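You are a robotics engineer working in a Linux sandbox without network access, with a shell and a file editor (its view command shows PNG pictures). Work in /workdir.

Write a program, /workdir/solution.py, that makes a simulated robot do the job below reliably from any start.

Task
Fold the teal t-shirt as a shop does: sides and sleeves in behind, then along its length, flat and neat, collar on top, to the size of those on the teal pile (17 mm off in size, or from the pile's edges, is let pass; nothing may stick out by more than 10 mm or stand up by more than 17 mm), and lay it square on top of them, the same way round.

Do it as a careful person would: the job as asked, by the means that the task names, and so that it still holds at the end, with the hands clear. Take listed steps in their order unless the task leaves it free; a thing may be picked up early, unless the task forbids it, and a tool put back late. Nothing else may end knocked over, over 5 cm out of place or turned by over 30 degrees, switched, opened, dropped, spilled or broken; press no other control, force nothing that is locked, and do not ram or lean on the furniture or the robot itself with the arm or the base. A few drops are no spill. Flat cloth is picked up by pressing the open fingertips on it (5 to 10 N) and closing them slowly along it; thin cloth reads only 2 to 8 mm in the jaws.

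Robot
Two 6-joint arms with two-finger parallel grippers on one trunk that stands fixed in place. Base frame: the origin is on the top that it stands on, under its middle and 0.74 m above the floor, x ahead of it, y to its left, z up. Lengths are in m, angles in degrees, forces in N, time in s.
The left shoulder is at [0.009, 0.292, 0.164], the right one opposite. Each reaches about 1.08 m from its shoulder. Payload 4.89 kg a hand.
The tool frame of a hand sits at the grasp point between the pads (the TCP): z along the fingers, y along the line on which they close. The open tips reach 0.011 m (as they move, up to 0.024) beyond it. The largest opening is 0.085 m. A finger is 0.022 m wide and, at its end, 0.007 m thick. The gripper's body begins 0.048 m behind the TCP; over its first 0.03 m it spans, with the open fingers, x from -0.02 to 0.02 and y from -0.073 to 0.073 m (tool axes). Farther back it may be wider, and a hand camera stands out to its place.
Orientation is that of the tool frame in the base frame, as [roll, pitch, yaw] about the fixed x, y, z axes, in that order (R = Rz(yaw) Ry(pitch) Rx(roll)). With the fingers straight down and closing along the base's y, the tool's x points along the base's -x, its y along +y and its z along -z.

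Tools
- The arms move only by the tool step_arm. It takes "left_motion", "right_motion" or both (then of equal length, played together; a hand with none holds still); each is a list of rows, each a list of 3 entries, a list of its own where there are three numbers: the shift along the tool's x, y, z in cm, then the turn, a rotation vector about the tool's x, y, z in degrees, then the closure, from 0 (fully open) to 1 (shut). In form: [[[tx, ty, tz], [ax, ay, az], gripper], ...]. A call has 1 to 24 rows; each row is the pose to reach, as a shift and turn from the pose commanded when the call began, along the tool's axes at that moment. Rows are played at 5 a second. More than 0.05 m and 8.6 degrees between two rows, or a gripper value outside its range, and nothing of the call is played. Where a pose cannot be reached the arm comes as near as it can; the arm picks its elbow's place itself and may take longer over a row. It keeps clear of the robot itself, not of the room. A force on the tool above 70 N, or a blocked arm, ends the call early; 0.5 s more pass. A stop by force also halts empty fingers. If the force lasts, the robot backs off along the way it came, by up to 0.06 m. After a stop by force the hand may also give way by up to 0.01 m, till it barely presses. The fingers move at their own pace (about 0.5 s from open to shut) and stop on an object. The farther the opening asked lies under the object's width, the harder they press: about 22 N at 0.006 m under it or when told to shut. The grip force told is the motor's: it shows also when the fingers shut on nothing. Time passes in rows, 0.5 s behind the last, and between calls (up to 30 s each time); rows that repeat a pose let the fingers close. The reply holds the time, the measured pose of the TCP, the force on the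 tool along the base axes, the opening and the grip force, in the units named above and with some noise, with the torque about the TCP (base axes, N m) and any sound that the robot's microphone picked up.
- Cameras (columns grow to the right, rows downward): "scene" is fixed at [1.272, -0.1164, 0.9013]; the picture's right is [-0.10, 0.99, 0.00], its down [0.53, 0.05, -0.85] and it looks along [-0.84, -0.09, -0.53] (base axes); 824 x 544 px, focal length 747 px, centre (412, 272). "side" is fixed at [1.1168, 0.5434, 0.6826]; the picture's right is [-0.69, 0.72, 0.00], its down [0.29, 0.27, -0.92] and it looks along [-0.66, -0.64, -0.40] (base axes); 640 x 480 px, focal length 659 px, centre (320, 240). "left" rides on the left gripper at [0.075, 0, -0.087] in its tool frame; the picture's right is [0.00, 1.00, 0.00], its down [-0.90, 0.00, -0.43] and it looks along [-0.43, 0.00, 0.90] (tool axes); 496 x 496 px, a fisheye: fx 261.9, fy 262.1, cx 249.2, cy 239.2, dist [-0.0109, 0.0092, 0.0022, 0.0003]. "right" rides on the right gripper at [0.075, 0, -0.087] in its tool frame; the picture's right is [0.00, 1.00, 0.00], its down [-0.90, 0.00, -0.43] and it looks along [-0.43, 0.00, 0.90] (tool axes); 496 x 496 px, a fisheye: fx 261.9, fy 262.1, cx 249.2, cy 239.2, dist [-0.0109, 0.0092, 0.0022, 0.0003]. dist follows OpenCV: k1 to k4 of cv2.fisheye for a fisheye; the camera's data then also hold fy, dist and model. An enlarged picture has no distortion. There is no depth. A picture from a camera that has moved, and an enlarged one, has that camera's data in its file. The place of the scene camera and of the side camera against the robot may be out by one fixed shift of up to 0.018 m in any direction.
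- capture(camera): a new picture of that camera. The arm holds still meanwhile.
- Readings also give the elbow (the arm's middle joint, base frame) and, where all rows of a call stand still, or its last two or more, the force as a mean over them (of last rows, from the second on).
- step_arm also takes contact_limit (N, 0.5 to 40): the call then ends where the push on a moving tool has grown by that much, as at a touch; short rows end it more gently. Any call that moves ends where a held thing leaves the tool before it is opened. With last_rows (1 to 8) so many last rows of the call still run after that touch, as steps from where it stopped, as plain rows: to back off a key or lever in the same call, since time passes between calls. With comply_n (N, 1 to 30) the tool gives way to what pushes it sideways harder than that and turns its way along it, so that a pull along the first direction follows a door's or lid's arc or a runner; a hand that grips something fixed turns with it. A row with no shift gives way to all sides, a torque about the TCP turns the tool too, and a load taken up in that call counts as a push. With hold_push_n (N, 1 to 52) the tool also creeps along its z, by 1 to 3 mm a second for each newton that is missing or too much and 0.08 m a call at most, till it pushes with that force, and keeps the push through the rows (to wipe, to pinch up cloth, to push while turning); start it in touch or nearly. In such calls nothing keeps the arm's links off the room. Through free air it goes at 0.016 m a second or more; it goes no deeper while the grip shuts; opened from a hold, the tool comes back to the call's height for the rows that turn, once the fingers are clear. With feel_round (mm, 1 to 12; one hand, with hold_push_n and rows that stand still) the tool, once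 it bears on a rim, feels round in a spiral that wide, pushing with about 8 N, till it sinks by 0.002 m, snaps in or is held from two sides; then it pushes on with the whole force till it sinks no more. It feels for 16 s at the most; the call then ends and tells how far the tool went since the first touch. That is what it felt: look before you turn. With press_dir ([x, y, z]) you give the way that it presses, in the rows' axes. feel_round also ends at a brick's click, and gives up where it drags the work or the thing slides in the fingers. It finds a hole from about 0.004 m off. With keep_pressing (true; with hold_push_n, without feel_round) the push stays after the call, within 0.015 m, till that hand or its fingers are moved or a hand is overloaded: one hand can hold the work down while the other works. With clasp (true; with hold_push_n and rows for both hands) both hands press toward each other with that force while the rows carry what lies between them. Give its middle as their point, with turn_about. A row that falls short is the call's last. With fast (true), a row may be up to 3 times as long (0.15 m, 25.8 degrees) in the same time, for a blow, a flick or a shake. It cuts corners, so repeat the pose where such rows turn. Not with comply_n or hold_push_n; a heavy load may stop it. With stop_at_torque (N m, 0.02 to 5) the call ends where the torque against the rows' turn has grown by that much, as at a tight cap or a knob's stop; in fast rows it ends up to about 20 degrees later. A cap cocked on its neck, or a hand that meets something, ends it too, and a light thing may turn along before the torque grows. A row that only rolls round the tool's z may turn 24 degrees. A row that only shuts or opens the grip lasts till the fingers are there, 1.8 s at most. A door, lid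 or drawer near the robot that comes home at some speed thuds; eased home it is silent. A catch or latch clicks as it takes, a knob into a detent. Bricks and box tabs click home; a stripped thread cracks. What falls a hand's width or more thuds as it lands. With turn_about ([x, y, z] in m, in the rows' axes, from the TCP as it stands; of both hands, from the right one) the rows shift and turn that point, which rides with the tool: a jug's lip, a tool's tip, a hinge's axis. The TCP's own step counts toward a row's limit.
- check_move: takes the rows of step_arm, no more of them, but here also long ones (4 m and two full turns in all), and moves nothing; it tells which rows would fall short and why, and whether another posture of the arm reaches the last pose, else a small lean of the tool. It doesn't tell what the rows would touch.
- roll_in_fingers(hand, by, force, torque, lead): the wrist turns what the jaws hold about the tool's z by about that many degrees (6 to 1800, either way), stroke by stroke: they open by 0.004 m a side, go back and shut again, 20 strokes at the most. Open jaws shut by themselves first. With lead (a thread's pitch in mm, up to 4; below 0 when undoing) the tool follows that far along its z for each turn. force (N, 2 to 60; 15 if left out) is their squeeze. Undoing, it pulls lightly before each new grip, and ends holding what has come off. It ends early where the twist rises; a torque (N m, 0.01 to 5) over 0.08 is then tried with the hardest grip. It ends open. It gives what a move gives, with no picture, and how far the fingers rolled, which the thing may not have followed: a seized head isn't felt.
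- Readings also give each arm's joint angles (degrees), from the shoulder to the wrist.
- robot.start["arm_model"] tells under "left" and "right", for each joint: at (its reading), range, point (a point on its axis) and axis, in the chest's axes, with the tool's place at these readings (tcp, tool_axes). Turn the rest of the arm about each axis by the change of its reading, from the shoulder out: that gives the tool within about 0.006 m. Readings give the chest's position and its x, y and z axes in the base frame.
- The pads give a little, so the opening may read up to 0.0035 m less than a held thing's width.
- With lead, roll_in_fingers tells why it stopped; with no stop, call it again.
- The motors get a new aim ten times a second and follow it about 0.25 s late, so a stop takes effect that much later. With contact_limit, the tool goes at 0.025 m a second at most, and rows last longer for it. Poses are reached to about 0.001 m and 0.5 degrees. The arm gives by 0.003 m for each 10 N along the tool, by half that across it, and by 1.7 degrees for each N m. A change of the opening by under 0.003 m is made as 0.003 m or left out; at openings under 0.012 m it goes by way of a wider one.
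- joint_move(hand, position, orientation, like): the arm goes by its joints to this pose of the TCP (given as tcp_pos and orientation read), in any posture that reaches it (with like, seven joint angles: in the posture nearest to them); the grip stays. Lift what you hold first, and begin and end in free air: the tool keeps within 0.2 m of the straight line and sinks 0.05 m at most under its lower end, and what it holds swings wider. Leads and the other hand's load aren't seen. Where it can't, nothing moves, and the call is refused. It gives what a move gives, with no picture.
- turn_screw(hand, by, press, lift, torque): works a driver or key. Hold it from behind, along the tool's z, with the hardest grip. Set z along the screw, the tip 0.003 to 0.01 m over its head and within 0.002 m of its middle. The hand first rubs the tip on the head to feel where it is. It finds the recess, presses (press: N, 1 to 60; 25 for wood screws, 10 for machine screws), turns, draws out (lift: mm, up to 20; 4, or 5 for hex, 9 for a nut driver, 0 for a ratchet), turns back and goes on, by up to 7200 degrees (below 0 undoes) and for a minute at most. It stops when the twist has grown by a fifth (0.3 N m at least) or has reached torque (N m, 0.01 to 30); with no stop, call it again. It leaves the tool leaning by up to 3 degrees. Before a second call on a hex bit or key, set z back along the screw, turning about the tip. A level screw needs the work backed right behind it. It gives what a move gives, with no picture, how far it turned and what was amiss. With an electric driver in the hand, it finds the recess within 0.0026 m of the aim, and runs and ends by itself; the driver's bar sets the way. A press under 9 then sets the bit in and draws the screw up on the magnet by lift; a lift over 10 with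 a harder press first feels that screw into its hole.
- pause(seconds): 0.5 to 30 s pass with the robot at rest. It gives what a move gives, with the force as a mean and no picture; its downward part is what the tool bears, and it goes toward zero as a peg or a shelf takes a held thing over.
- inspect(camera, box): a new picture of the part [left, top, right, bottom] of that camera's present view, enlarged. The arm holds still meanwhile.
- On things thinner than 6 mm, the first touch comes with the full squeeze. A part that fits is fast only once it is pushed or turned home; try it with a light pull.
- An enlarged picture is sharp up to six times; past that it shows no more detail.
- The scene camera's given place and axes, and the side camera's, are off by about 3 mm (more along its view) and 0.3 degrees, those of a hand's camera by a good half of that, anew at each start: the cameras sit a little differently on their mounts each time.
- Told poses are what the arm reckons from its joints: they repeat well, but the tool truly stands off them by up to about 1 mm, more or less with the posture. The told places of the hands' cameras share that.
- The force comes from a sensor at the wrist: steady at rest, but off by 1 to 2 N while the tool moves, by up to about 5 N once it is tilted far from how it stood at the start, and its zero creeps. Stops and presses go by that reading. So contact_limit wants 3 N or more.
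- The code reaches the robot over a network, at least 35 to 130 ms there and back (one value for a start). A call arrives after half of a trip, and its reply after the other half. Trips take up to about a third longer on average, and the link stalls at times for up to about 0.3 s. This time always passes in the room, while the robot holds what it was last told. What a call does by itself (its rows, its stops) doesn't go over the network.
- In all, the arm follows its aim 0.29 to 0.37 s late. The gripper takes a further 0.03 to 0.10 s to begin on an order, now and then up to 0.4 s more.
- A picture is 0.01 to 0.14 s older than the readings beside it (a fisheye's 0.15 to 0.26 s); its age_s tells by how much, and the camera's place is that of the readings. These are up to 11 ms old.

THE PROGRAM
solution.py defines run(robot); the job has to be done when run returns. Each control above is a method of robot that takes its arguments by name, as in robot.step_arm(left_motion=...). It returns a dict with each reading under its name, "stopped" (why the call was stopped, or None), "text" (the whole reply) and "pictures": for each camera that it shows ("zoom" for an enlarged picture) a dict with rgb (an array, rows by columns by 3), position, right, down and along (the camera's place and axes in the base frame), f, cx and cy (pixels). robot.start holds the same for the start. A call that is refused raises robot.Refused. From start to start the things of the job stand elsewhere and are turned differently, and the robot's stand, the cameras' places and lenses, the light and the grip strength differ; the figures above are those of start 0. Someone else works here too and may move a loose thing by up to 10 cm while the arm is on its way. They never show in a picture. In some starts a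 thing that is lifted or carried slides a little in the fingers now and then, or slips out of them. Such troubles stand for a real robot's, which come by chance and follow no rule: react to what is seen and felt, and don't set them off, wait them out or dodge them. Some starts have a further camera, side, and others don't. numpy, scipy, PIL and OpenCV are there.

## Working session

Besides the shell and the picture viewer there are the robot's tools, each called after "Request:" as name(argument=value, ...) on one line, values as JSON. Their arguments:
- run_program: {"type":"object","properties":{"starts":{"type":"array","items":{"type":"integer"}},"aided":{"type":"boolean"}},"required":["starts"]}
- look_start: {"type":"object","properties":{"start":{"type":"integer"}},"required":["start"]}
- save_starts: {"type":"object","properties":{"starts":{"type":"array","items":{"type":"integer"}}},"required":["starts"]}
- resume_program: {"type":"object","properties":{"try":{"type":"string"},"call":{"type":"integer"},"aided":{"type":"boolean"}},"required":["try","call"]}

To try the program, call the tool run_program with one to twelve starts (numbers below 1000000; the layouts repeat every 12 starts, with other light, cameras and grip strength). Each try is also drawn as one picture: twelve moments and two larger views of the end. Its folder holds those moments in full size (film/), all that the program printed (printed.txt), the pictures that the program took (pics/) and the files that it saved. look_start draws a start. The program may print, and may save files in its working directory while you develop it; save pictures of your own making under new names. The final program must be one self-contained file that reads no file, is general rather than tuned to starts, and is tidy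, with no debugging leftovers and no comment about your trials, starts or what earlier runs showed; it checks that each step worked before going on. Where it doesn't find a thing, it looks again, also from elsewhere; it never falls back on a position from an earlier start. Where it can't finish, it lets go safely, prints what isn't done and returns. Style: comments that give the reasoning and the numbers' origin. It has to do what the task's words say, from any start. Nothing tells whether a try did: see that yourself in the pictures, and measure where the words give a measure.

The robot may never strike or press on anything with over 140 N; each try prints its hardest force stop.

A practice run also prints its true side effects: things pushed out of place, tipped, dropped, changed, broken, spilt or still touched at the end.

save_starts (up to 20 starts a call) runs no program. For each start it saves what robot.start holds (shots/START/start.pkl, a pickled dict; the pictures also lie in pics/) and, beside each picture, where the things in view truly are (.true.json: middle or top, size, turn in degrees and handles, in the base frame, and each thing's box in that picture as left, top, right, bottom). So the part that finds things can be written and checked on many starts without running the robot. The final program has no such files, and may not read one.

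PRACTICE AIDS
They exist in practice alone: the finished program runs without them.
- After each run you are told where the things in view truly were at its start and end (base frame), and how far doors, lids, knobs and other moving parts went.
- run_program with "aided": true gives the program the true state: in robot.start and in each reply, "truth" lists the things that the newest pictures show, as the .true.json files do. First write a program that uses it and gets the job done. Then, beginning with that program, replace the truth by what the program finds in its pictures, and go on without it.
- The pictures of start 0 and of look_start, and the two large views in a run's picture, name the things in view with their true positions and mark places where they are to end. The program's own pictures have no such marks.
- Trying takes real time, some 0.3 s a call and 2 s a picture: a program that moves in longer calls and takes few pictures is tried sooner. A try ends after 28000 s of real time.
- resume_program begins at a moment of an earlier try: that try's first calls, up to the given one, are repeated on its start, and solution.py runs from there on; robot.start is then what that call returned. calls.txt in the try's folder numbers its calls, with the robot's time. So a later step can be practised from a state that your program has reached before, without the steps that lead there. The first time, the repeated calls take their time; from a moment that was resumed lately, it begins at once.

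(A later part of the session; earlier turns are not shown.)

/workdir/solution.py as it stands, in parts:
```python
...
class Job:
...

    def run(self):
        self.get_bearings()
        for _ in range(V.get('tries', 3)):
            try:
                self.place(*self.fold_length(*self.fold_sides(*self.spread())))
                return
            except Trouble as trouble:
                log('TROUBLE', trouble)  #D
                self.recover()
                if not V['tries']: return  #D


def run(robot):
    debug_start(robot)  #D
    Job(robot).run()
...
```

View /workdir/tmp/a.png

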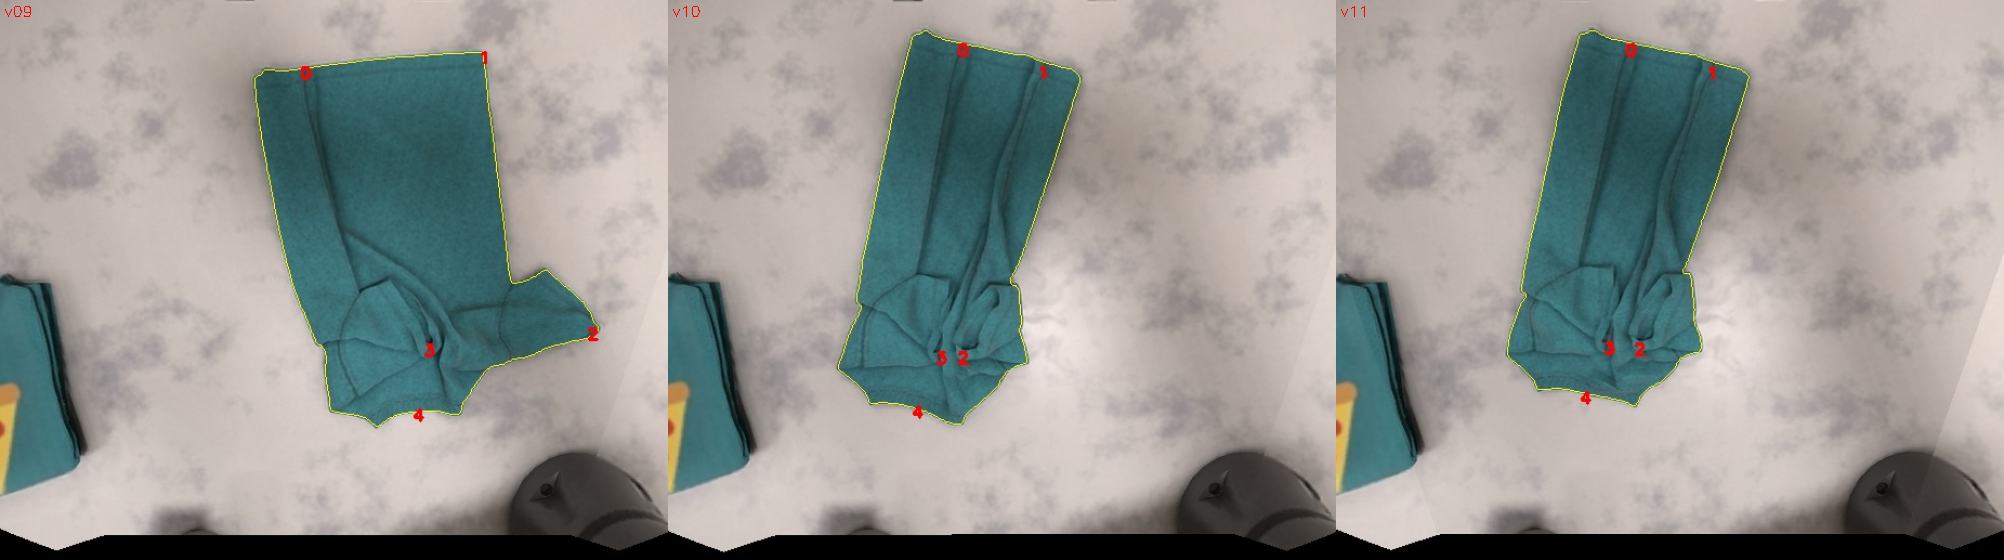

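```bash
cd /workdir; for t in 011 013 015 017; do echo "=== $t"; python3 - <<E
s=open('runs/${t}_start10/solution.py').read(); i=s.rindex('def run('); print(s[i:][:3000])
E
grep -E "pinched" runs/${t}_start10/log.txt; done | head -150; grep -n "def pinch" -A32 old/arm.py
```

```text
=== 011
def run(robot):
    try: go(robot,Bot(robot))
    except Exception:
        import traceback; log(traceback.format_exc())
def snap(b,h,c,r=0.16):
    pic=b.cap(h); b.tt('snap'); return zoom(b,h,pic,[c],r)
def shot(b,cam,c,r=0.16):
    pic=b.cams[cam]; u,v,_=project(pic,np.array(c)); k=r*pic['f']/norm(np.array(c)-pic['position']); H,W=pic['rgb'].shape[:2]
    b.cap(cam,[int(max(0,u-k)),int(max(0,v-k)),int(min(W-1,u+k)),int(min(H-1,v+k))]); b.tt(cam)
VAR=1
def yaw_of(v): return np.degrees(np.arctan2(v[1],v[0]))
def dirv(a): return np.array([np.cos(np.radians(a)),np.sin(np.radians(a))])
def go(robot,b):
    b.cams={c:robot_pic for c,robot_pic in((c,b.cap(c)) for c in('scene','side'))}
    e=np.array([0.973,0.23]); t=np.array([-0.23,0.973]); m=np.array([0.277,0.085]); H='right'; c=np.array([0.284,-0.27])
    b.move(left=park('left'))
    if VAR==1:
        p=m+0.09*e-0.095*t; G=choose(b,{H:(p+0.012*t,t,2,0.05,10)}); pinch(b,G,z0=0.005); p=b.pos(H)[:2]; y=b.q[H][3]
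        path=[pose([*(p-0.02*t),0.02],y),pose([0.33,-0.07,0.05],y+4,(0,-15)),pose([0.32,-0.14,0.085],y+4,(0,-25)),pose([0.305,-0.2,0.085],y+4,(0,-25)),pose([0.305,-0.28,0.065],y+4,(0,-25)),pose([0.311,-0.35,0.052],y+4,(0,-25))]; away=-t
    if VAR==2:
        p=m-0.10*t; v=unit(e*0.7+t*0.7); G=choose(b,{H:(p+0.018*v,v,2,0.05,-30)}); pinch(b,G,z0=0.005); p=b.pos(H)[:2]; y=b.q[H][3]
        path=[pose([*(p-0.02*v),0.02],y),pose([0.28,-0.08,0.05],y+15,(0,-15)),pose([0.27,-0.14,0.075],y+15,(0,-25)),pose([0.255,-0.2,0.075],y+15,(0,-25)),pose([0.23,-0.28,0.06],y+10,(0,-25)),pose([0.21,-0.37,0.052],y+5,(0,-25))]; away=-v
    if VAR==3:
        G=choose(b,{H:(m+0.008*e,e,2,0.05,-60)}); pinch(b,G,z0=0.005); p=b.pos(H)[:2]; y=b.q[H][3]
        b.move(step=0.03,right=[pose([*(p-0.02*e),0.015],y),pose([0.22,0.04,0.015],y+25),pose([0.215,-0.02,0.015],y+55)]); shot(b,'scene',(0.28,0.03,0.03),0.2)
        path=[pose([0.22,-0.05,0.025],y+70),pose([0.235,-0.10,0.05],y+85,(0,-15)),pose([0.25,-0.16,0.08],y+92,(0,-25)),pose([0.27,-0.22,0.08],y+94,(0,-25)),pose([0.29,-0.29,0.062],y+94,(0,-25)),pose([0.311,-0.36,0.052],y+94,(0,-25))]; away=-t
    for k in(0,2,4):
        b.move(step=0.025,right=path[k:k+2]); shot(b,'scene',b.pos(H)+[0,0.07,-0.02],0.2)
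    let_go(b,{H:away},0.04)
    b.move(right=pose([0.38,-0.27,0.3],0,w=0.04)); snap(b,H,c); shot(b,'side',(0.28,-0.27,0.05))

pinched ((right 0.008))
=== 013
def run(robot):
    try: go(robot,Bot(robot))
    except Exception:
        import traceback; log(traceback.format_exc())
def snap(b,h,c,r=0.16):
    pic=b.cap(h); b.tt('snap'); return zoom(b,h,pic,[c],r)
def shot(b,cam,c,r=0.16):
    pic=b.cams[cam]; u,v,_=project(pic,np.array(c)); k=r*pic['f']/norm(np.array(c)-pic['position']); H,W=pic['rgb'].shape[:2]
    b.cap(cam,[int(max(0,u-k)),int(max(0,v-k)),int(min(W-1,u+k)),int(min(H-1,v+k))]); b.tt(cam)
VAR=3
def yaw_of(v): return np.degrees(np.arctan2(v[1],v[0]))
def dirv(a): return np.array([np.cos(np.radians(a)),np.sin(np.radians(a))])
def go(robot,b):
    b.cams={c:robot_pic for c,robot_pic in((c,b.cap(c)) for c in('scene','side'))}
    e=np.array([0.973,0.23]); t=np.array([-0.23,0.973]); m=np.array([0.277,0.085]); H='right'; c=np.array([0.284,-0.27])
    b.move(left=park('left'))
    if VAR==1:
        p=m+0.09*e-0.095*t; G=choose(b,{H:(p+0.012*t,t,2,0.05,10)}); pinch(b,G,z0=0.005); p=b.pos(H)[:2]; y=b.q[H][3]
        path=[pose([*(p-0.02*t),0.02],y),pose([0.33,-0.07,0.05],y+4,(0,-15)),pose([0.32,-0.14,0.085],y+4,(0,-25)),pose([0.305,-0.2,0.085],y+4,(0,-25)),pose([0.305,-0.28,0.065],y+4,(0,-25)),pose([0.311,-0.35,0.052],y+4,(0,-25))]; away=-t
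    if VAR==2:
        p=m-0.10*t; v=unit(e*0.7+t*0.7); G=choose(b,{H:(p+0.018*v,v,2,0.05,-30)}); pinch(b,G,z0=0.005); p=b.pos(H)[:2]; y=b.q[H][3]
        path=[pose([*(p-0.02*v),0.02],y),pose([0.28,-0.08,0.05],y+15,(0,-15)),pose([0.27,-0.14,0.075],y+15,(0,-25)),pose([0.255,-0.2,0.075],y+15,(0,-25)),pose([0.23,-0.28,0.06],y+10,(0,-25)),pose([0.21,-0.37,0.052],y+5,(0,-25))]; away=-v
    if VAR==3:
        G=choose(b,{H:(m+0.008*e,e,2,0.05,-60)}); pinch(b,G,z0=0.005); p=b.pos(H)[:2]; y=b.q[H][3]
        b.move(step=0.03,right=[pose([*(p-0.02*e),0.015],y),pose([0.22,0.04,0.015],y+25),pose([0.215,-0.02,0.015],y+55)]); shot(b,'scene',(0.28,0.03,0.03),0.2)
        path=[pose([0.22,-0.05,0.025],y+70),pose([0.235,-0.10,0.05],y+85,(0,-15)),pose([0.25,-0.16,0.08],y+92,(0,-25)),pose([0.27,-0.22,0.08],y+94,(0,-25)),pose([0.29,-0.29,0.062],y+94,(0,-25)),pose([0.311,-0.36,0.052],y+94,(0,-25))]; away=-t
    for k in(0,2,4):
        b.move(step=0.025,right=path[k:k+2]); shot(b,'scene',b.pos(H)+[0,0.07,-0.02],0.2)
    let_go(b,{H:away},0.04)
    b.move(right=pose([0.38,-0.27,0.3],0,w=0.04)); snap(b,H,c); shot(b,'side',(0.28,-0.27,0.05))

pinched ((right 0.008))
=== 015
def run(robot):
    try: go(robot,Bot(robot))
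    except Exception:
        import traceback; log(traceback.format_exc())
def snap(b,h,c,r=0.16):
    pic=b.cap(h); b.tt('snap'); return zoom(b,h,pic,[c],r)
def shot(b,cam,c,r=0.16):
    pic=b.cams[cam]; u,v,_=project(pic,np.array(c)); k=r*pic['f']/norm(np.array(c)-pic['position']); H,W=pic['rgb'].shape[:2]
    b.cap(cam,[int(max(0,u-k)),int(max(0,v-k)),int(min(W-1,u+k)),int(min(H-1,v+k))]); b.tt(cam)
def yaw_of(v): return np.degrees(np.arctan2(v[1],v[0]))
def dirv(a): return np.array([np.cos(np.radians(a)),np.sin(np.radians(a))])
def press(b,G,z,force=4,over=0.1):
    """set the fingertips down until they bear `force`"""
    at=lambda h,z: np.r_[G[h][:2],G[h][2]+z-short(G[h][6]),G[h][3:7]]
    b.move(pin=2,**{h:[b.at(h,w=G[h][6],dz=max(0,over-b.pos(h)[2])),at(h,over),at(h,z+0.008)] for h in G})
    f0={h:b.force(h)[2] for h in G}; Z={h:z+0.008 for h in G}
    for i in range(8):
        f={h:b.force(h)[2]-f0[h] for h in G}
        if all(f[h]>0.7*force for h in G): break
        for h in G:
            if f[h]<=0.7*force: Z[h]-=0.004 if f[h]<0.8 else 0.0015
        b.move(pin=1,**{h:at(h,Z[h]) for h in G})
    log('pressed',Z,f)
VAR=1
def go(robot,b):
    b.cams={'side':b.cap('side')}
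    close,w,bite,height,l0,l1,rel=[None,('t',0.025,0.018,0.03,0,0,'slide'),('t',0.025,0.018,None,0,35,'slide'),('s',0.035,0.015,0.035,30,40,'back'),('t',0.04,0.028,0.03,0,40,'slide')][VAR]
    t=np.array([0,1.]); e=np.array([-1.,0])
    spots={'left':(np.array([0.447,-0.045]),0.018),'right':(np.array([0.181,-0.143]),0.005)}
    G={}; M={}
    for h,(p,line) in spots.items():
        M[h]=p+bite*t
        if close=='t': G[h]=pose([*(M[h]-w/2*t),0],0,(0,0),w)
        else: G[h]=pose([*(M[h]+(0.005*e if h=='left' else 0)),0.011*np.sin(np.radians(l0))],-90 if h=='left' else 90,(0,l0),w)
    b.move(left=pose([0.45,0,0.2],G['left'][3],w=w),right=pose([0.25,-0.2,0.2],G['right'][3],w=w))
    pinch(b,G,over=0.06); shot(b,'side',(0.28,0.0,0.02),0.22)
    ways={}
    for h,(p,line) in spots.items():
        q=b.q[h]; r=line-M[h][1]; out=[]
        for k in range(1,9):
            a=np.pi*k/8; v=q.copy()
            if height is None: v[1]=line-r*np.cos(a); v[2]=0.002+0.008*k/8+0.9*r*np.sin(a)
            else: u=k/8; v[1]=q[1]+(line+r-q[1])*u; v[2]=0.002+0.008*u+height*min(1,u*8,(1-u)*4)
            v[5]=l0+(-l1-l0)*k/8; out.append(v)
        ways[h]=out
    b.move(step=0.03,**{h:v[:5] for h,v in ways.items()}); shot(b,'side',(0.28,0.04,0.02),0.22)
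    b.move(step=0.03,**{h:v[5:] for h,v in ways.items()}); shot(b,'side',(0.28,0.04,0.02),0.22)
    d=lambda y,z: np.r_[0,y,z,0,0,0,0]
    b.move(step=0.02,**{h:[b.at(h,w=0.02),b.at(h,w=0.02)+d(0.03,0.0 if rel=='slide' else 0.01),b.at(h,w=0.02)+d(0.05,0.06)] for h in HANDS})
    b.move(left=pose([0.45,0.4,0.25],0,w=0.04),right=pose([0.3,-0.2,0.25],0,w=0.04)); shot(b,'side',(0.28,0.04,0.02),0.22)
    b.move(right=pose([0.34,0.05,0.33],0,w=0.04)); snap(b,'right',(0.26,0.06),0.21)

pinched ((left 0.002) (right 0.002))
=== 017
def run(robot):
    try: go(robot,Bot(robot))
    except Exception:
        import traceback; log(traceback.format_exc())
def snap(b,h,c,r=0.16):
    pic=b.cap(h); b.tt('snap'); return zoom(b,h,pic,[c],r)
def shot(b,cam,c,r=0.16):
    pic=b.cams[cam]; u,v,_=project(pic,np.array(c)); k=r*pic['f']/norm(np.array(c)-pic['position']); H,W=pic['rgb'].shape[:2]
    b.cap(cam,[int(max(0,u-k)),int(max(0,v-k)),int(min(W-1,u+k)),int(min(H-1,v+k))]); b.tt(cam)
def yaw_of(v): return np.degrees(np.arctan2(v[1],v[0]))
def dirv(a): return np.array([np.cos(np.radians(a)),np.sin(np.radians(a))])
def press(b,G,z,force=4,over=0.1):
    """set the fingertips down until they bear `force`"""
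    at=lambda h,z: np.r_[G[h][:2],G[h][2]+z-short(G[h][6]),G[h][3:7]]
    b.move(pin=2,**{h:[b.at(h,w=G[h][6],dz=max(0,over-b.pos(h)[2])),at(h,over),at(h,z+0.008)] for h in G})
    f0={h:b.force(h)[2] for h in G}; Z={h:z+0.008 for h in G}
    for i in range(8):
        f={h:b.force(h)[2]-f0[h] for h in G}
        if all(f[h]>0.7*force for h in G): break
        for h in G:
            if f[h]<=0.7*force: Z[h]-=0.004 if f[h]<0.8 else 0.0015
        b.move(pin=1,**{h:at(h,Z[h]) for h in G})
    log('pressed',Z,f)
VAR=3
def go(robot,b):
    b.cams={'side':b.cap('side')}
    close,w,bite,height,l0,l1,rel=[None,('t',0.025,0.018,0.03,0,0,'slide'),('t',0.025,0.018,None,0,35,'slide'),('s',0.035,0.015,0.035,30,40,'back'),('t',0.04,0.028,0.03,0,40,'slide')][VAR]
    t=np.array([0,1.]); e=np.array([-1.,0])
    spots={'left':(np.array([0.447,-0.045]),0.018),'right':(np.array([0.181,-0.143]),0.005)}
155:def pinch(b,G,force=7,z0=0.002,over=0.09):
156-    at=lambda h,z,w: np.r_[G[h][:2],G[h][2]+z-short(w)*np.cos(np.radians(norm(G[h][4:6]))),G[h][3:6],w]
157-    up=lambda h: b.at(h,w=G[h][6],dz=max(0,over-b.pos(h)[2]))
158-    b.move(pin=3,**{h:[up(h)]+[at(h,z,G[h][6]) for z in(over,0.015,z0+0.003,z0)] for h in G})
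159-    Z={h:z0+np.clip((b.force(h)[2]-force)/3300,-0.003,0.02) for h in G}
160-    b.move(pin=2,**{h:[at(h,Z[h],G[h][6]),at(h,Z[h],0)] for h in G})
161-    log('pinched',[(h,b.width(h)) for h in G])
```

```bash
cd /workdir; ls; wc -l src/*.py dev/*.py; cat src/arm.py
```

```text
dev
old
pics
runs
shots
solution.py
src
start0
tmp
   408 src/arm.py
   510 src/job.py
   237 src/see.py
   149 dev/base.py
    25 dev/cam.py
    22 dev/col.py
    48 dev/debug.py
    64 dev/dry.py
    17 dev/e1.py
    19 dev/e2.py
    45 dev/e3.py
    43 dev/e4.py
    86 dev/e5.py
    90 dev/e6.py
    22 dev/fake.py
    64 dev/fitc.py
    22 dev/fitc2.py
     4 dev/keys.py
    25 dev/kin.py
     8 dev/lib.py
    11 dev/mont.py
    26 dev/r0.py
    17 dev/r1.py
    20 dev/r2.py
    12 dev/r3.py
    27 dev/r4.py
     7 dev/rep.py
    15 dev/t1.py
    11 dev/t2.py
    41 dev/t3.py
    11 dev/t4.py
     7 dev/t5.py
     6 dev/var.py
    35 dev/vis.py
    16 dev/vs.py
  2170 total
"""Fold the teal t-shirt as a shop does and lay it on the pile.

The shirt is shaken out by laying it down from two corners until it lies flat on its
face; its sides, then its length are folded; the packet is turned the pile's way round,
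hung from both hands and laid on the pile. Every step ends with a look from a hand camera.

Places and directions on the top are complex numbers, x + iy in the base frame (m).
"""
import cv2
import numpy as np
from scipy.spatial import cKDTree
from scipy.spatial.transform import Rotation

HANDS = ('left', 'right')
SIDE = {'left': 1, 'right': -1}
OTHER = {'left': 'right', 'right': 'left'}
UP = np.array([0.0, 0.0, 1.0])


class Trouble(Exception):
    """A step did not work; the hands let go and the job goes on from what is then seen."""


def norm(v):
    return np.linalg.norm(v, axis=-1)


def unit(v):
    return v / np.maximum(norm(v), 1e-9)[..., None]


def way(z):
    """The direction of a complex number, as one of length 1."""
    return z / np.maximum(np.abs(z), 1e-9)


def degrees(z):
    return np.degrees(np.angle(z))


def heading(angle):
    return np.exp(1j * np.radians(angle))


def xy(z):
    return np.stack([np.real(z), np.imag(z)], -1)


# ---------------------------------------------------------------- the arms' geometry

TIP = 0.024          # the shut fingertips end this far beyond the TCP
WIDEST = 0.085       # the largest opening


def pose(place, z, yaw=0.0, lean=0j, opening=0.0):
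    """A hand's pose: shut fingertips' x, y, z, yaw, lean in x and y, opening.

    At yaw 0 the jaws close along y and the camera is on the robot's side. The lean points
    where the fingertips point and is as long as the tilt from upright in degrees.
    """
    return np.array([place.real, place.imag, z, yaw, lean.real, lean.imag, opening])


def axes(poses):
    """The tool's axes (as columns) for each pose."""
    c, s = np.cos(np.radians(poses[..., 3])), np.sin(np.radians(poses[..., 3]))
    o = 0 * c
    upright = np.stack([np.stack(row, -1) for row in ((-c, -s, o), (-s, c, o), (o, o, o - 1))], -2)
    tilt = np.radians(np.stack([poses[..., 5], -poses[..., 4], o], -1))
    return Rotation.from_rotvec(tilt.reshape(-1, 3)).as_matrix().reshape(upright.shape) @ upright


def drawn_back(opening):
    """How much shorter open fingers are than shut ones: 0.057 m links give the 0.013 m told."""
    return 0.057 - np.sqrt(0.057 ** 2 - (max(opening, 0.01) / 2 - 0.005) ** 2)


# The robot stops short of itself but does not say how to get round, and does not guard its
# grippers from each other. So moves are checked on a model of rods, with the link lengths of
# arm_model and radii read off the pictures: base, shoulder, upper arm, elbow, forearm, two
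# wrist links, flange, gripper, fingers, camera and the box opposite the camera.
RADII = np.array([.105, .09, .08, .09, .055, .05, .052, .048, .028, .015, .025, .025])
OWN_PAIRS = np.array([(i, j) for i in range(3) for j in range(6, 12)] + [(4, 10), (4, 11)]).T
BASE = 0.06 + 0.42j                                  # the left arm's; the right one is opposite
MAST = np.array([[0.0, 0.0, 0.0], [-0.06, 0.0, 1.0]])


def rod_gap(a, b):
    """The least distance between line segments a and b."""
    def dot(p, q):
        return np.einsum('...k,...k->...', p, q)
    u, v, w = a[..., 1, :] - a[..., 0, :], b[..., 1, :] - b[..., 0, :], a[..., 0, :] - b[..., 0, :]
    uu, uv, vv, uw, vw = dot(u, u) + 1e-9, dot(u, v), dot(v, v) + 1e-9, dot(u, w), dot(v, w)
    s = np.clip((uv * vw - vv * uw) / (uu * vv - uv * uv + 1e-12), 0, 1)
    t = np.clip((uv * s + vw) / vv, 0, 1)
    s = np.clip((uv * t - uw) / uu, 0, 1)
    return norm(w + s[..., None] * u - t[..., None] * v)


def arm_rods(hand, poses):
    """One arm's rods for each pose (elbow up), and the squared depth to which it breaks limits."""
    mirror = np.array([1, SIDE[hand], 1.0])
    x, y, z = np.moveaxis(axes(poses), -1, 0) * mirror
    tip = poses[:, :3] * mirror
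    base = np.array([BASE.real, BASE.imag, 0.164]) + 0 * tip
    flange = tip - 0.266 * z
    radius = norm((flange - base)[:, :2])
    swing = (np.arctan2((flange - base)[:, 1], (flange - base)[:, 0])
             + np.arcsin(np.minimum(1, 0.1335 / radius)))
    out = np.stack([np.cos(swing), np.sin(swing), 0 * swing], -1)
    across = np.cross(UP, out)
    link = np.cross(z, across)
    wrist = flange - 0.1 * unit(link)
    ahead, above = ((wrist - base) * out).sum(-1), (wrist - base)[:, 2]
    reach = np.hypot(ahead, above)
    bend = np.arccos(np.clip((reach ** 2 - 0.425 ** 2 - 0.392 ** 2) / (2 * 0.425 * 0.392), -1, 1))
    rise = np.arctan2(ahead, above) - np.arctan2(0.392 * np.sin(bend), 0.425 + 0.392 * np.cos(bend))
    elbow = base + 0.425 * (out * np.sin(rise)[:, None] + UP * np.cos(rise)[:, None])
    body, jaw = (0.04 + 0.1 * poses[:, 6:]) * y, poses[:, 6:] / 2 * y
    rods = mirror * np.stack([np.stack(ends, 1) for ends in (
        (base - 0.16 * UP, base + 0.01 * UP),
        (base, base - 0.16 * across),
        (base - 0.138 * across, elbow - 0.138 * across),
        (elbow - 0.02 * across, elbow - 0.15 * across),
        (elbow - 0.007 * across, wrist + 0.127 * across),
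        (wrist + 0.13 * across, wrist),
        (wrist - 0.01 * unit(link), flange),
        (flange - 0.02 * z, flange + 0.13 * z),
        (tip - 0.09 * z - body, tip - 0.09 * z + body),
        (tip - 0.03 * z - jaw, tip - 0.03 * z + jaw),
        (tip - 0.115 * z + 0.075 * x, tip - 0.13 * z + 0.03 * x),
        (tip - 0.14 * z - 0.05 * x, tip - 0.14 * z))], 1)
    i, j = OWN_PAIRS
    depth = np.c_[
        RADII[i] + RADII[j] - rod_gap(rods[:, i], rods[:, j]),
        0.145 - rod_gap(rods[:, 0], rods[:, 5]),
        RADII[2:] + 0.02 - rod_gap(rods[:, 2:], MAST),
        -0.15 - rods[:, 2:5, :, 0].min(-1),                        # a wall may stand behind
        rods[:, 4:, :, 0].max(-1) + RADII[4:] - 0.69,              # and one ahead
        (RADII + 0.004 - rods[..., 2].min(-1))[:, [5, 6, 7, 8, 10, 11]],      # the top
        0.18 - radius, reach - 0.79, 0.16 - reach,                 # folded up or stretched out
        0.2 * (0.4 - norm(link)),                                  # the wrist's dead point
        0.002 * (np.abs(SIDE[hand] * poses[:, 3] - np.degrees(swing)) - 155),
        0.003 * (norm(poses[:, 4:6]) - 62)]
    return rods, (np.maximum(depth, 0) ** 2).sum(1)


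def overlap(left, right):
    """The squared depth to which the two arms' rods run into each other."""
    depth = RADII[:, None] + RADII - rod_gap(left[:, :, None], right[:, None])
    return (np.maximum(depth, 0) ** 2).sum((1, 2))


def strain(rows):
    """How deep (m) each row of poses for both hands breaks any limit; 0 where it is clear."""
    (left, a), (right, b) = arm_rods('left', rows['left']), arm_rods('right', rows['right'])
    return np.sqrt(a + b + overlap(left, right))


def relax(rows, hands, freedom):
    """Lean the given hands, in place and smoothly over 5 rows, till the rows are clear.

    The fingertips stay where they are; `freedom` is 0 for a row that must not change.
    Returns the worst strain that is left.
    """
    leans = [(hand, k) for hand in hands for k in (4, 5)]
    index = np.arange(len(freedom))
    spread = np.maximum(0, 1 - np.abs(index[:, None] - index) / 5)
    for _ in range(25):
        now = strain(rows)
        bad = np.flatnonzero((now > 0.001) & (freedom > 0))
        if not len(bad):
            break
        probe = {hand: np.tile(rows[hand][bad], (len(leans), 1, 1)) for hand in HANDS}
        for n, (hand, k) in enumerate(leans):
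            probe[hand][n, :, k] += 0.5
        probed = strain({hand: probe[hand].reshape(-1, 7) for hand in HANDS})
        slope = (probed.reshape(len(leans), -1) - now[bad]).T / 0.5
        step = -unit(slope) * np.minimum(6, (now[bad] + 0.002) / np.maximum(norm(slope), 1e-5))[:, None]
        weight = spread[:, bad] * now[bad] / now[bad].max()
        change = weight @ step / np.maximum(weight.sum(1), 1e-9)[:, None]
        for n, (hand, k) in enumerate(leans):
            rows[hand][:, k] += change[:, n] * spread[:, bad].max(1) * freedom
    return strain(rows)[freedom > 0].max(initial=0)


def grips(hand, place, inward, opening, like=0.0, leeway=20.0):
    """Poses on the top whose jaws close within `leeway` degrees of `inward`, best first.

    The inner finger comes down on `place`. Both fingertips have to touch, so the hand may
    only tilt about the closing line. Best is upright, along `inward`, with a yaw near `like`.
    """
    off, turn, tilt = (grid.ravel() for grid in np.meshgrid(
        np.linspace(-leeway, leeway, 5), np.arange(-360, 361, 180), np.arange(-48, 49, 6.0)))
    yaw = degrees(inward) - 90 + off + turn
    poses = np.c_[xy(place - opening / 2 * inward * heading(off)),
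                  0.011 * np.abs(np.sin(np.radians(tilt))),        # a finger's half width dips
                  yaw, xy(tilt * heading(yaw)), np.full(len(yaw), opening)]
    cost = (off / 20) ** 2 + (tilt / 22) ** 2 + ((yaw - like) / 90) ** 2
    clear = arm_rods(hand, poses)[1] + arm_rods(hand, poses + [0, 0, 0.06, 0, 0, 0, 0])[1] < 1e-6
    best = np.flatnonzero(clear)[np.argsort(cost[clear])][:60]
    return poses[best], cost[best]


# ---------------------------------------------------------------- moving the arms

class Arms:
    """Turns lists of poses into rows of step_arm and keeps track of where the hands are."""

    def __init__(self, robot):
        self.robot = robot
        self.reply = robot.start
        self.pose = {hand: pose(0j, 0, opening=min(WIDEST, self.width(hand))) for hand in HANDS}
        self.aim = {}
        for hand in HANDS:
            self.take_reading(hand)

    def take_reading(self, hand):
        """Take the measured pose as the commanded one, as the robot does after a stop."""
        tcp = np.array(self.reply[hand + '_tcp_pos'], float)
        tool = Rotation.from_euler('xyz', self.reply[hand + '_orientation'], degrees=True).as_matrix()
        self.aim[hand] = (tcp, tool)
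        lean = way(complex(*tool[:2, 2])) * np.degrees(np.arccos(np.clip(-tool[2, 2], -1, 1)))
        upright = Rotation.from_rotvec([-lean.imag, lean.real, 0], degrees=True).apply(tool[:, 0])
        joints = self.reply[hand + '_joint angles']
        wound = SIDE[hand] * (joints[6] - joints[0])       # tells which turn the yaw is in
        yaw = (degrees(-complex(*upright[:2])) - wound + 180) % 360 - 180 + wound
        tip = tcp + TIP * tool[:, 2]
        self.pose[hand] = pose(complex(*tip[:2]), tip[2], yaw, lean, self.pose[hand][6])

    def place(self, hand):
        return complex(*self.pose[hand][:2])

    def height(self, hand):
        return self.pose[hand][2]

    def force(self, hand):
        return np.array(self.reply[hand + '_contact_force'], float)

    def width(self, hand):
        return self.reply[hand + '_gripper_width']

    def moved(self, hand, by=0j, up=0.0, lean=None, opening=None):
        """The hand's present pose with some changes."""
        new = self.pose[hand] + pose(by, up)
        if lean is not None:
            new[4:6] = xy(lean)
        if opening is not None:
            new[6] = opening
        return new

    def plan(self, ways, step=0.047, exact=0, start=None):
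        """Rows through the waypoints, `step` apart (one value, or one for each leg).

        The last `exact` waypoints keep their lean. Returns the rows and their worst strain.
        """
        start = start or self.pose
        ways = {hand: list(np.atleast_2d(points)) for hand, points in ways.items()}
        legs = max(map(len, ways.values()))
        points = {hand: [start[hand]] + ways.get(hand, []) for hand in HANDS}
        points = {hand: p + p[-1:] * (legs + 1 - len(p)) for hand, p in points.items()}
        rows, ends = {hand: [start[hand]] for hand in HANDS}, [0]
        for leg, length in enumerate(np.broadcast_to(step, legs)):
            change = {hand: points[hand][leg + 1] - points[hand][leg] for hand in HANDS}
            count = int(np.ceil(max(0.1, *(max(norm(c[:3]) / length, norm(c[3:6]) / 8.4)
                                           for c in change.values()))))
            for hand in HANDS:       # the opening changes at once: in steps the jaws would flutter
                rows[hand] += [np.r_[(points[hand][leg] + change[hand] * k / count)[:6],
                                     points[hand][leg + 1][6]] for k in range(1, count + 1)]
            ends.append(ends[-1] + count)
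        rows = {hand: np.array(rows[hand]) for hand in HANDS}
        index = np.arange(ends[-1] + 1)
        freedom = np.minimum(1, index / 1.5)
        if exact:
            freedom = np.minimum(freedom, np.clip((ends[-exact] - index) / 1.5, 0, 1))
        return rows, relax(rows, list(ways), freedom)

    def move(self, ways, step=0.047, exact=0, **options):
        """Move the hands through their waypoints; returns whether a contact_limit ended it."""
        rows, worst = self.plan(ways, step, exact)
        if worst > 0.002: log('STRAIN', worst, [rows[h][strain(rows).argmax()] for h in HANDS])  #D
        if worst > 0.02:
            raise Trouble('the arms have no clear way')
        aims = {hand: [(*self.aim[hand], None)] for hand in ways}
        for i in range(1, len(rows['left'])):
            legs = {}
            for hand in ways:
                tcp, tool, _ = aims[hand][-1]
                new = axes(rows[hand][i])
                legs[hand] = (tcp, tool, rows[hand][i, :3] - TIP * new[:, 2] - tcp,
                              Rotation.from_matrix(tool.T @ new).as_rotvec())
            # Leaning can take a row past the 0.05 m and 8.6 degrees allowed: then split it.
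            parts = int(np.ceil(max(0.1, *(max(norm(shift) / 0.0497, np.degrees(norm(turn)) / 8.55)
                                           for _, _, shift, turn in legs.values()))))
            for hand, (tcp, tool, shift, turn) in legs.items():
                aims[hand] += [(tcp + shift * k, tool @ Rotation.from_rotvec(turn * k).as_matrix(),
                                rows[hand][i, 6]) for k in np.arange(1, parts + 1) / parts]
        for first in range(1, len(aims[next(iter(ways))]), 24):
            if self.play({hand: aims[hand][first:first + 24] for hand in ways}, options):
                return True
        for hand in ways:
            self.pose[hand] = rows[hand][-1]
        return False

    def play(self, aims, options):
        """One call of step_arm; returns whether a contact_limit ended it."""
        motions = {}
        for hand, rows in aims.items():
            origin, frame = self.aim[hand]
            motions[hand + '_motion'] = [
                [(100 * frame.T @ (tcp - origin)).tolist(),
                 Rotation.from_matrix(frame.T @ tool).as_rotvec(degrees=True).tolist(),
                 float(1 - opening / WIDEST)] for tcp, tool, opening in rows]
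        try:
            self.reply = self.robot.step_arm(**motions, **options)
        except self.robot.Refused as refusal:
            for hand in aims:
                self.take_reading(hand)
            raise Trouble(f'a move was refused: {refusal}')
        for hand, rows in aims.items():
            self.aim[hand], self.pose[hand][6] = rows[-1][:2], rows[-1][2]
        missed = max(norm(self.aim[hand][0] - self.reply[hand + '_tcp_pos']) for hand in aims)
        stopped = self.reply['stopped']
        log_step(self, aims, missed)  #D
        if stopped or missed > 0.02:
            for hand in aims:
                self.take_reading(hand)
            if not (stopped and 'contact_limit' in options):
                raise Trouble(stopped or 'a hand fell short of its aim')
        return bool(stopped)

    def choose(self, wanted):
        """The best grips (hand: arguments of `grips`) that keep the arms apart, or None."""
        poses, costs, rods = {}, {}, {}
        for hand in HANDS:
            poses[hand], costs[hand] = (grips(hand, *wanted[hand]) if hand in wanted
                                        else (self.pose[hand][None], np.zeros(1)))
            if not len(costs[hand]):
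                return None
            rods[hand] = arm_rods(hand, poses[hand])[0]
        total = costs['left'][:, None] + costs['right']
        order = np.argsort(total.ravel())
        for first in range(0, len(order), 200):
            i, j = np.unravel_index(order[first:first + 200], total.shape)
            clear = np.flatnonzero(overlap(rods['left'][i], rods['right'][j]) < 1e-6)
            if len(clear):
                return {hand: poses[hand][k[clear[0]]] for hand, k in zip(HANDS, (i, j)) if hand in wanted}
        return None

    def pinch(self, wanted, thickness=0.002, hover=0.08, scoop=1.0):
        """Press the open fingertips on the cloth with 5 to 10 N and shut them along it."""
        chosen = self.choose(wanted)
        if chosen is None:
            raise Trouble('the cloth is out of reach')
        inward = {hand: way(wanted[hand][0] - complex(*grip[:2])) for hand, grip in chosen.items()}

        def at(hand, z, shut=False):
            grip = chosen[hand].copy()
            if shut:        # the hand follows the outer finger in, so the inner one does not drag the cloth
                grip += pose(inward[hand] * grip[6] / 2 * scoop, 0, opening=-grip[6])
            grip[2] += z - drawn_back(grip[6]) * np.cos(np.radians(norm(grip[4:6])))
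            return grip
        for _ in range(3):
            self.move({hand: [self.moved(hand, up=max(0, hover - self.height(hand)), opening=grip[6]),
                              at(hand, hover), at(hand, thickness + 0.014)] for hand, grip in chosen.items()}, exact=2)
            unloaded = {hand: self.force(hand)[2] for hand in chosen}
            level = dict.fromkeys(chosen, thickness)
            for _ in range(5):
                self.move({hand: at(hand, level[hand]) for hand in chosen}, exact=1)
                load = {hand: self.force(hand)[2] - unloaded[hand] for hand in chosen}
                # Arm and pads give about 0.001 m for each 2.2 N.
                level = {hand: level[hand] - np.clip((7.5 - load[hand]) / 2200, -0.01, 0.003) for hand in chosen}
                if all(3.5 < load[hand] < 14 for hand in chosen):
                    break
            self.move({hand: [at(hand, level[hand]), at(hand, level[hand], shut=True)] for hand in chosen}, exact=2)
            log('pinched', [(h, round(self.width(h), 4), self.force(h)[2] - unloaded[h]) for h in chosen])  #D
            # Empty jaws read 0; a sound hold on a double layer reads 0.0015 m or more.
            chosen = {hand: grip + pose(0.006 * inward[hand], 0) for hand, grip in chosen.items() if self.width(hand) < 0.0009}
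            if not chosen:
                return
            hover = thickness + 0.03
        raise Trouble('the fingers did not get hold of the cloth')

    def press(self, hand, where, force):
        """Set the fingertips down at the pose `where` or below, till they bear about `force`."""
        start = where + pose(0j, -drawn_back(where[6]))
        self.move({hand: [self.moved(hand, up=max(0, 0.12 - self.height(hand)), opening=where[6]),
                          start + pose(0j, 0.07), start]}, exact=2)
        unloaded = self.force(hand)[2]
        for _ in range(14):
            load = self.force(hand)[2] - unloaded
            if load > 0.7 * force:
                return
            self.move({hand: self.moved(hand, up=-0.004 if load < 0.8 else -0.002)}, exact=1)
        raise Trouble('the fingers found nothing to press on')

    def let_go(self, towards):
        """Open a little and slide off the cloth (hand: direction), which smooths the pinch out."""
        self.move({hand: [self.moved(hand, by * toward, up, opening=self.width(hand) + 0.018)
                          for by, up in ((0, 0), (0.03, 0), (0.045, 0.06))]
                   for hand, toward in towards.items()}, step=[0.02, 0.02, 0.035])

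    def picture(self, hand, box=None):
        reply = self.robot.capture(camera=hand) if box is None else self.robot.inspect(camera=hand, box=box)
        self.seen = reply.get('truth')  #D
        return next(iter(reply['pictures'].values()))
```

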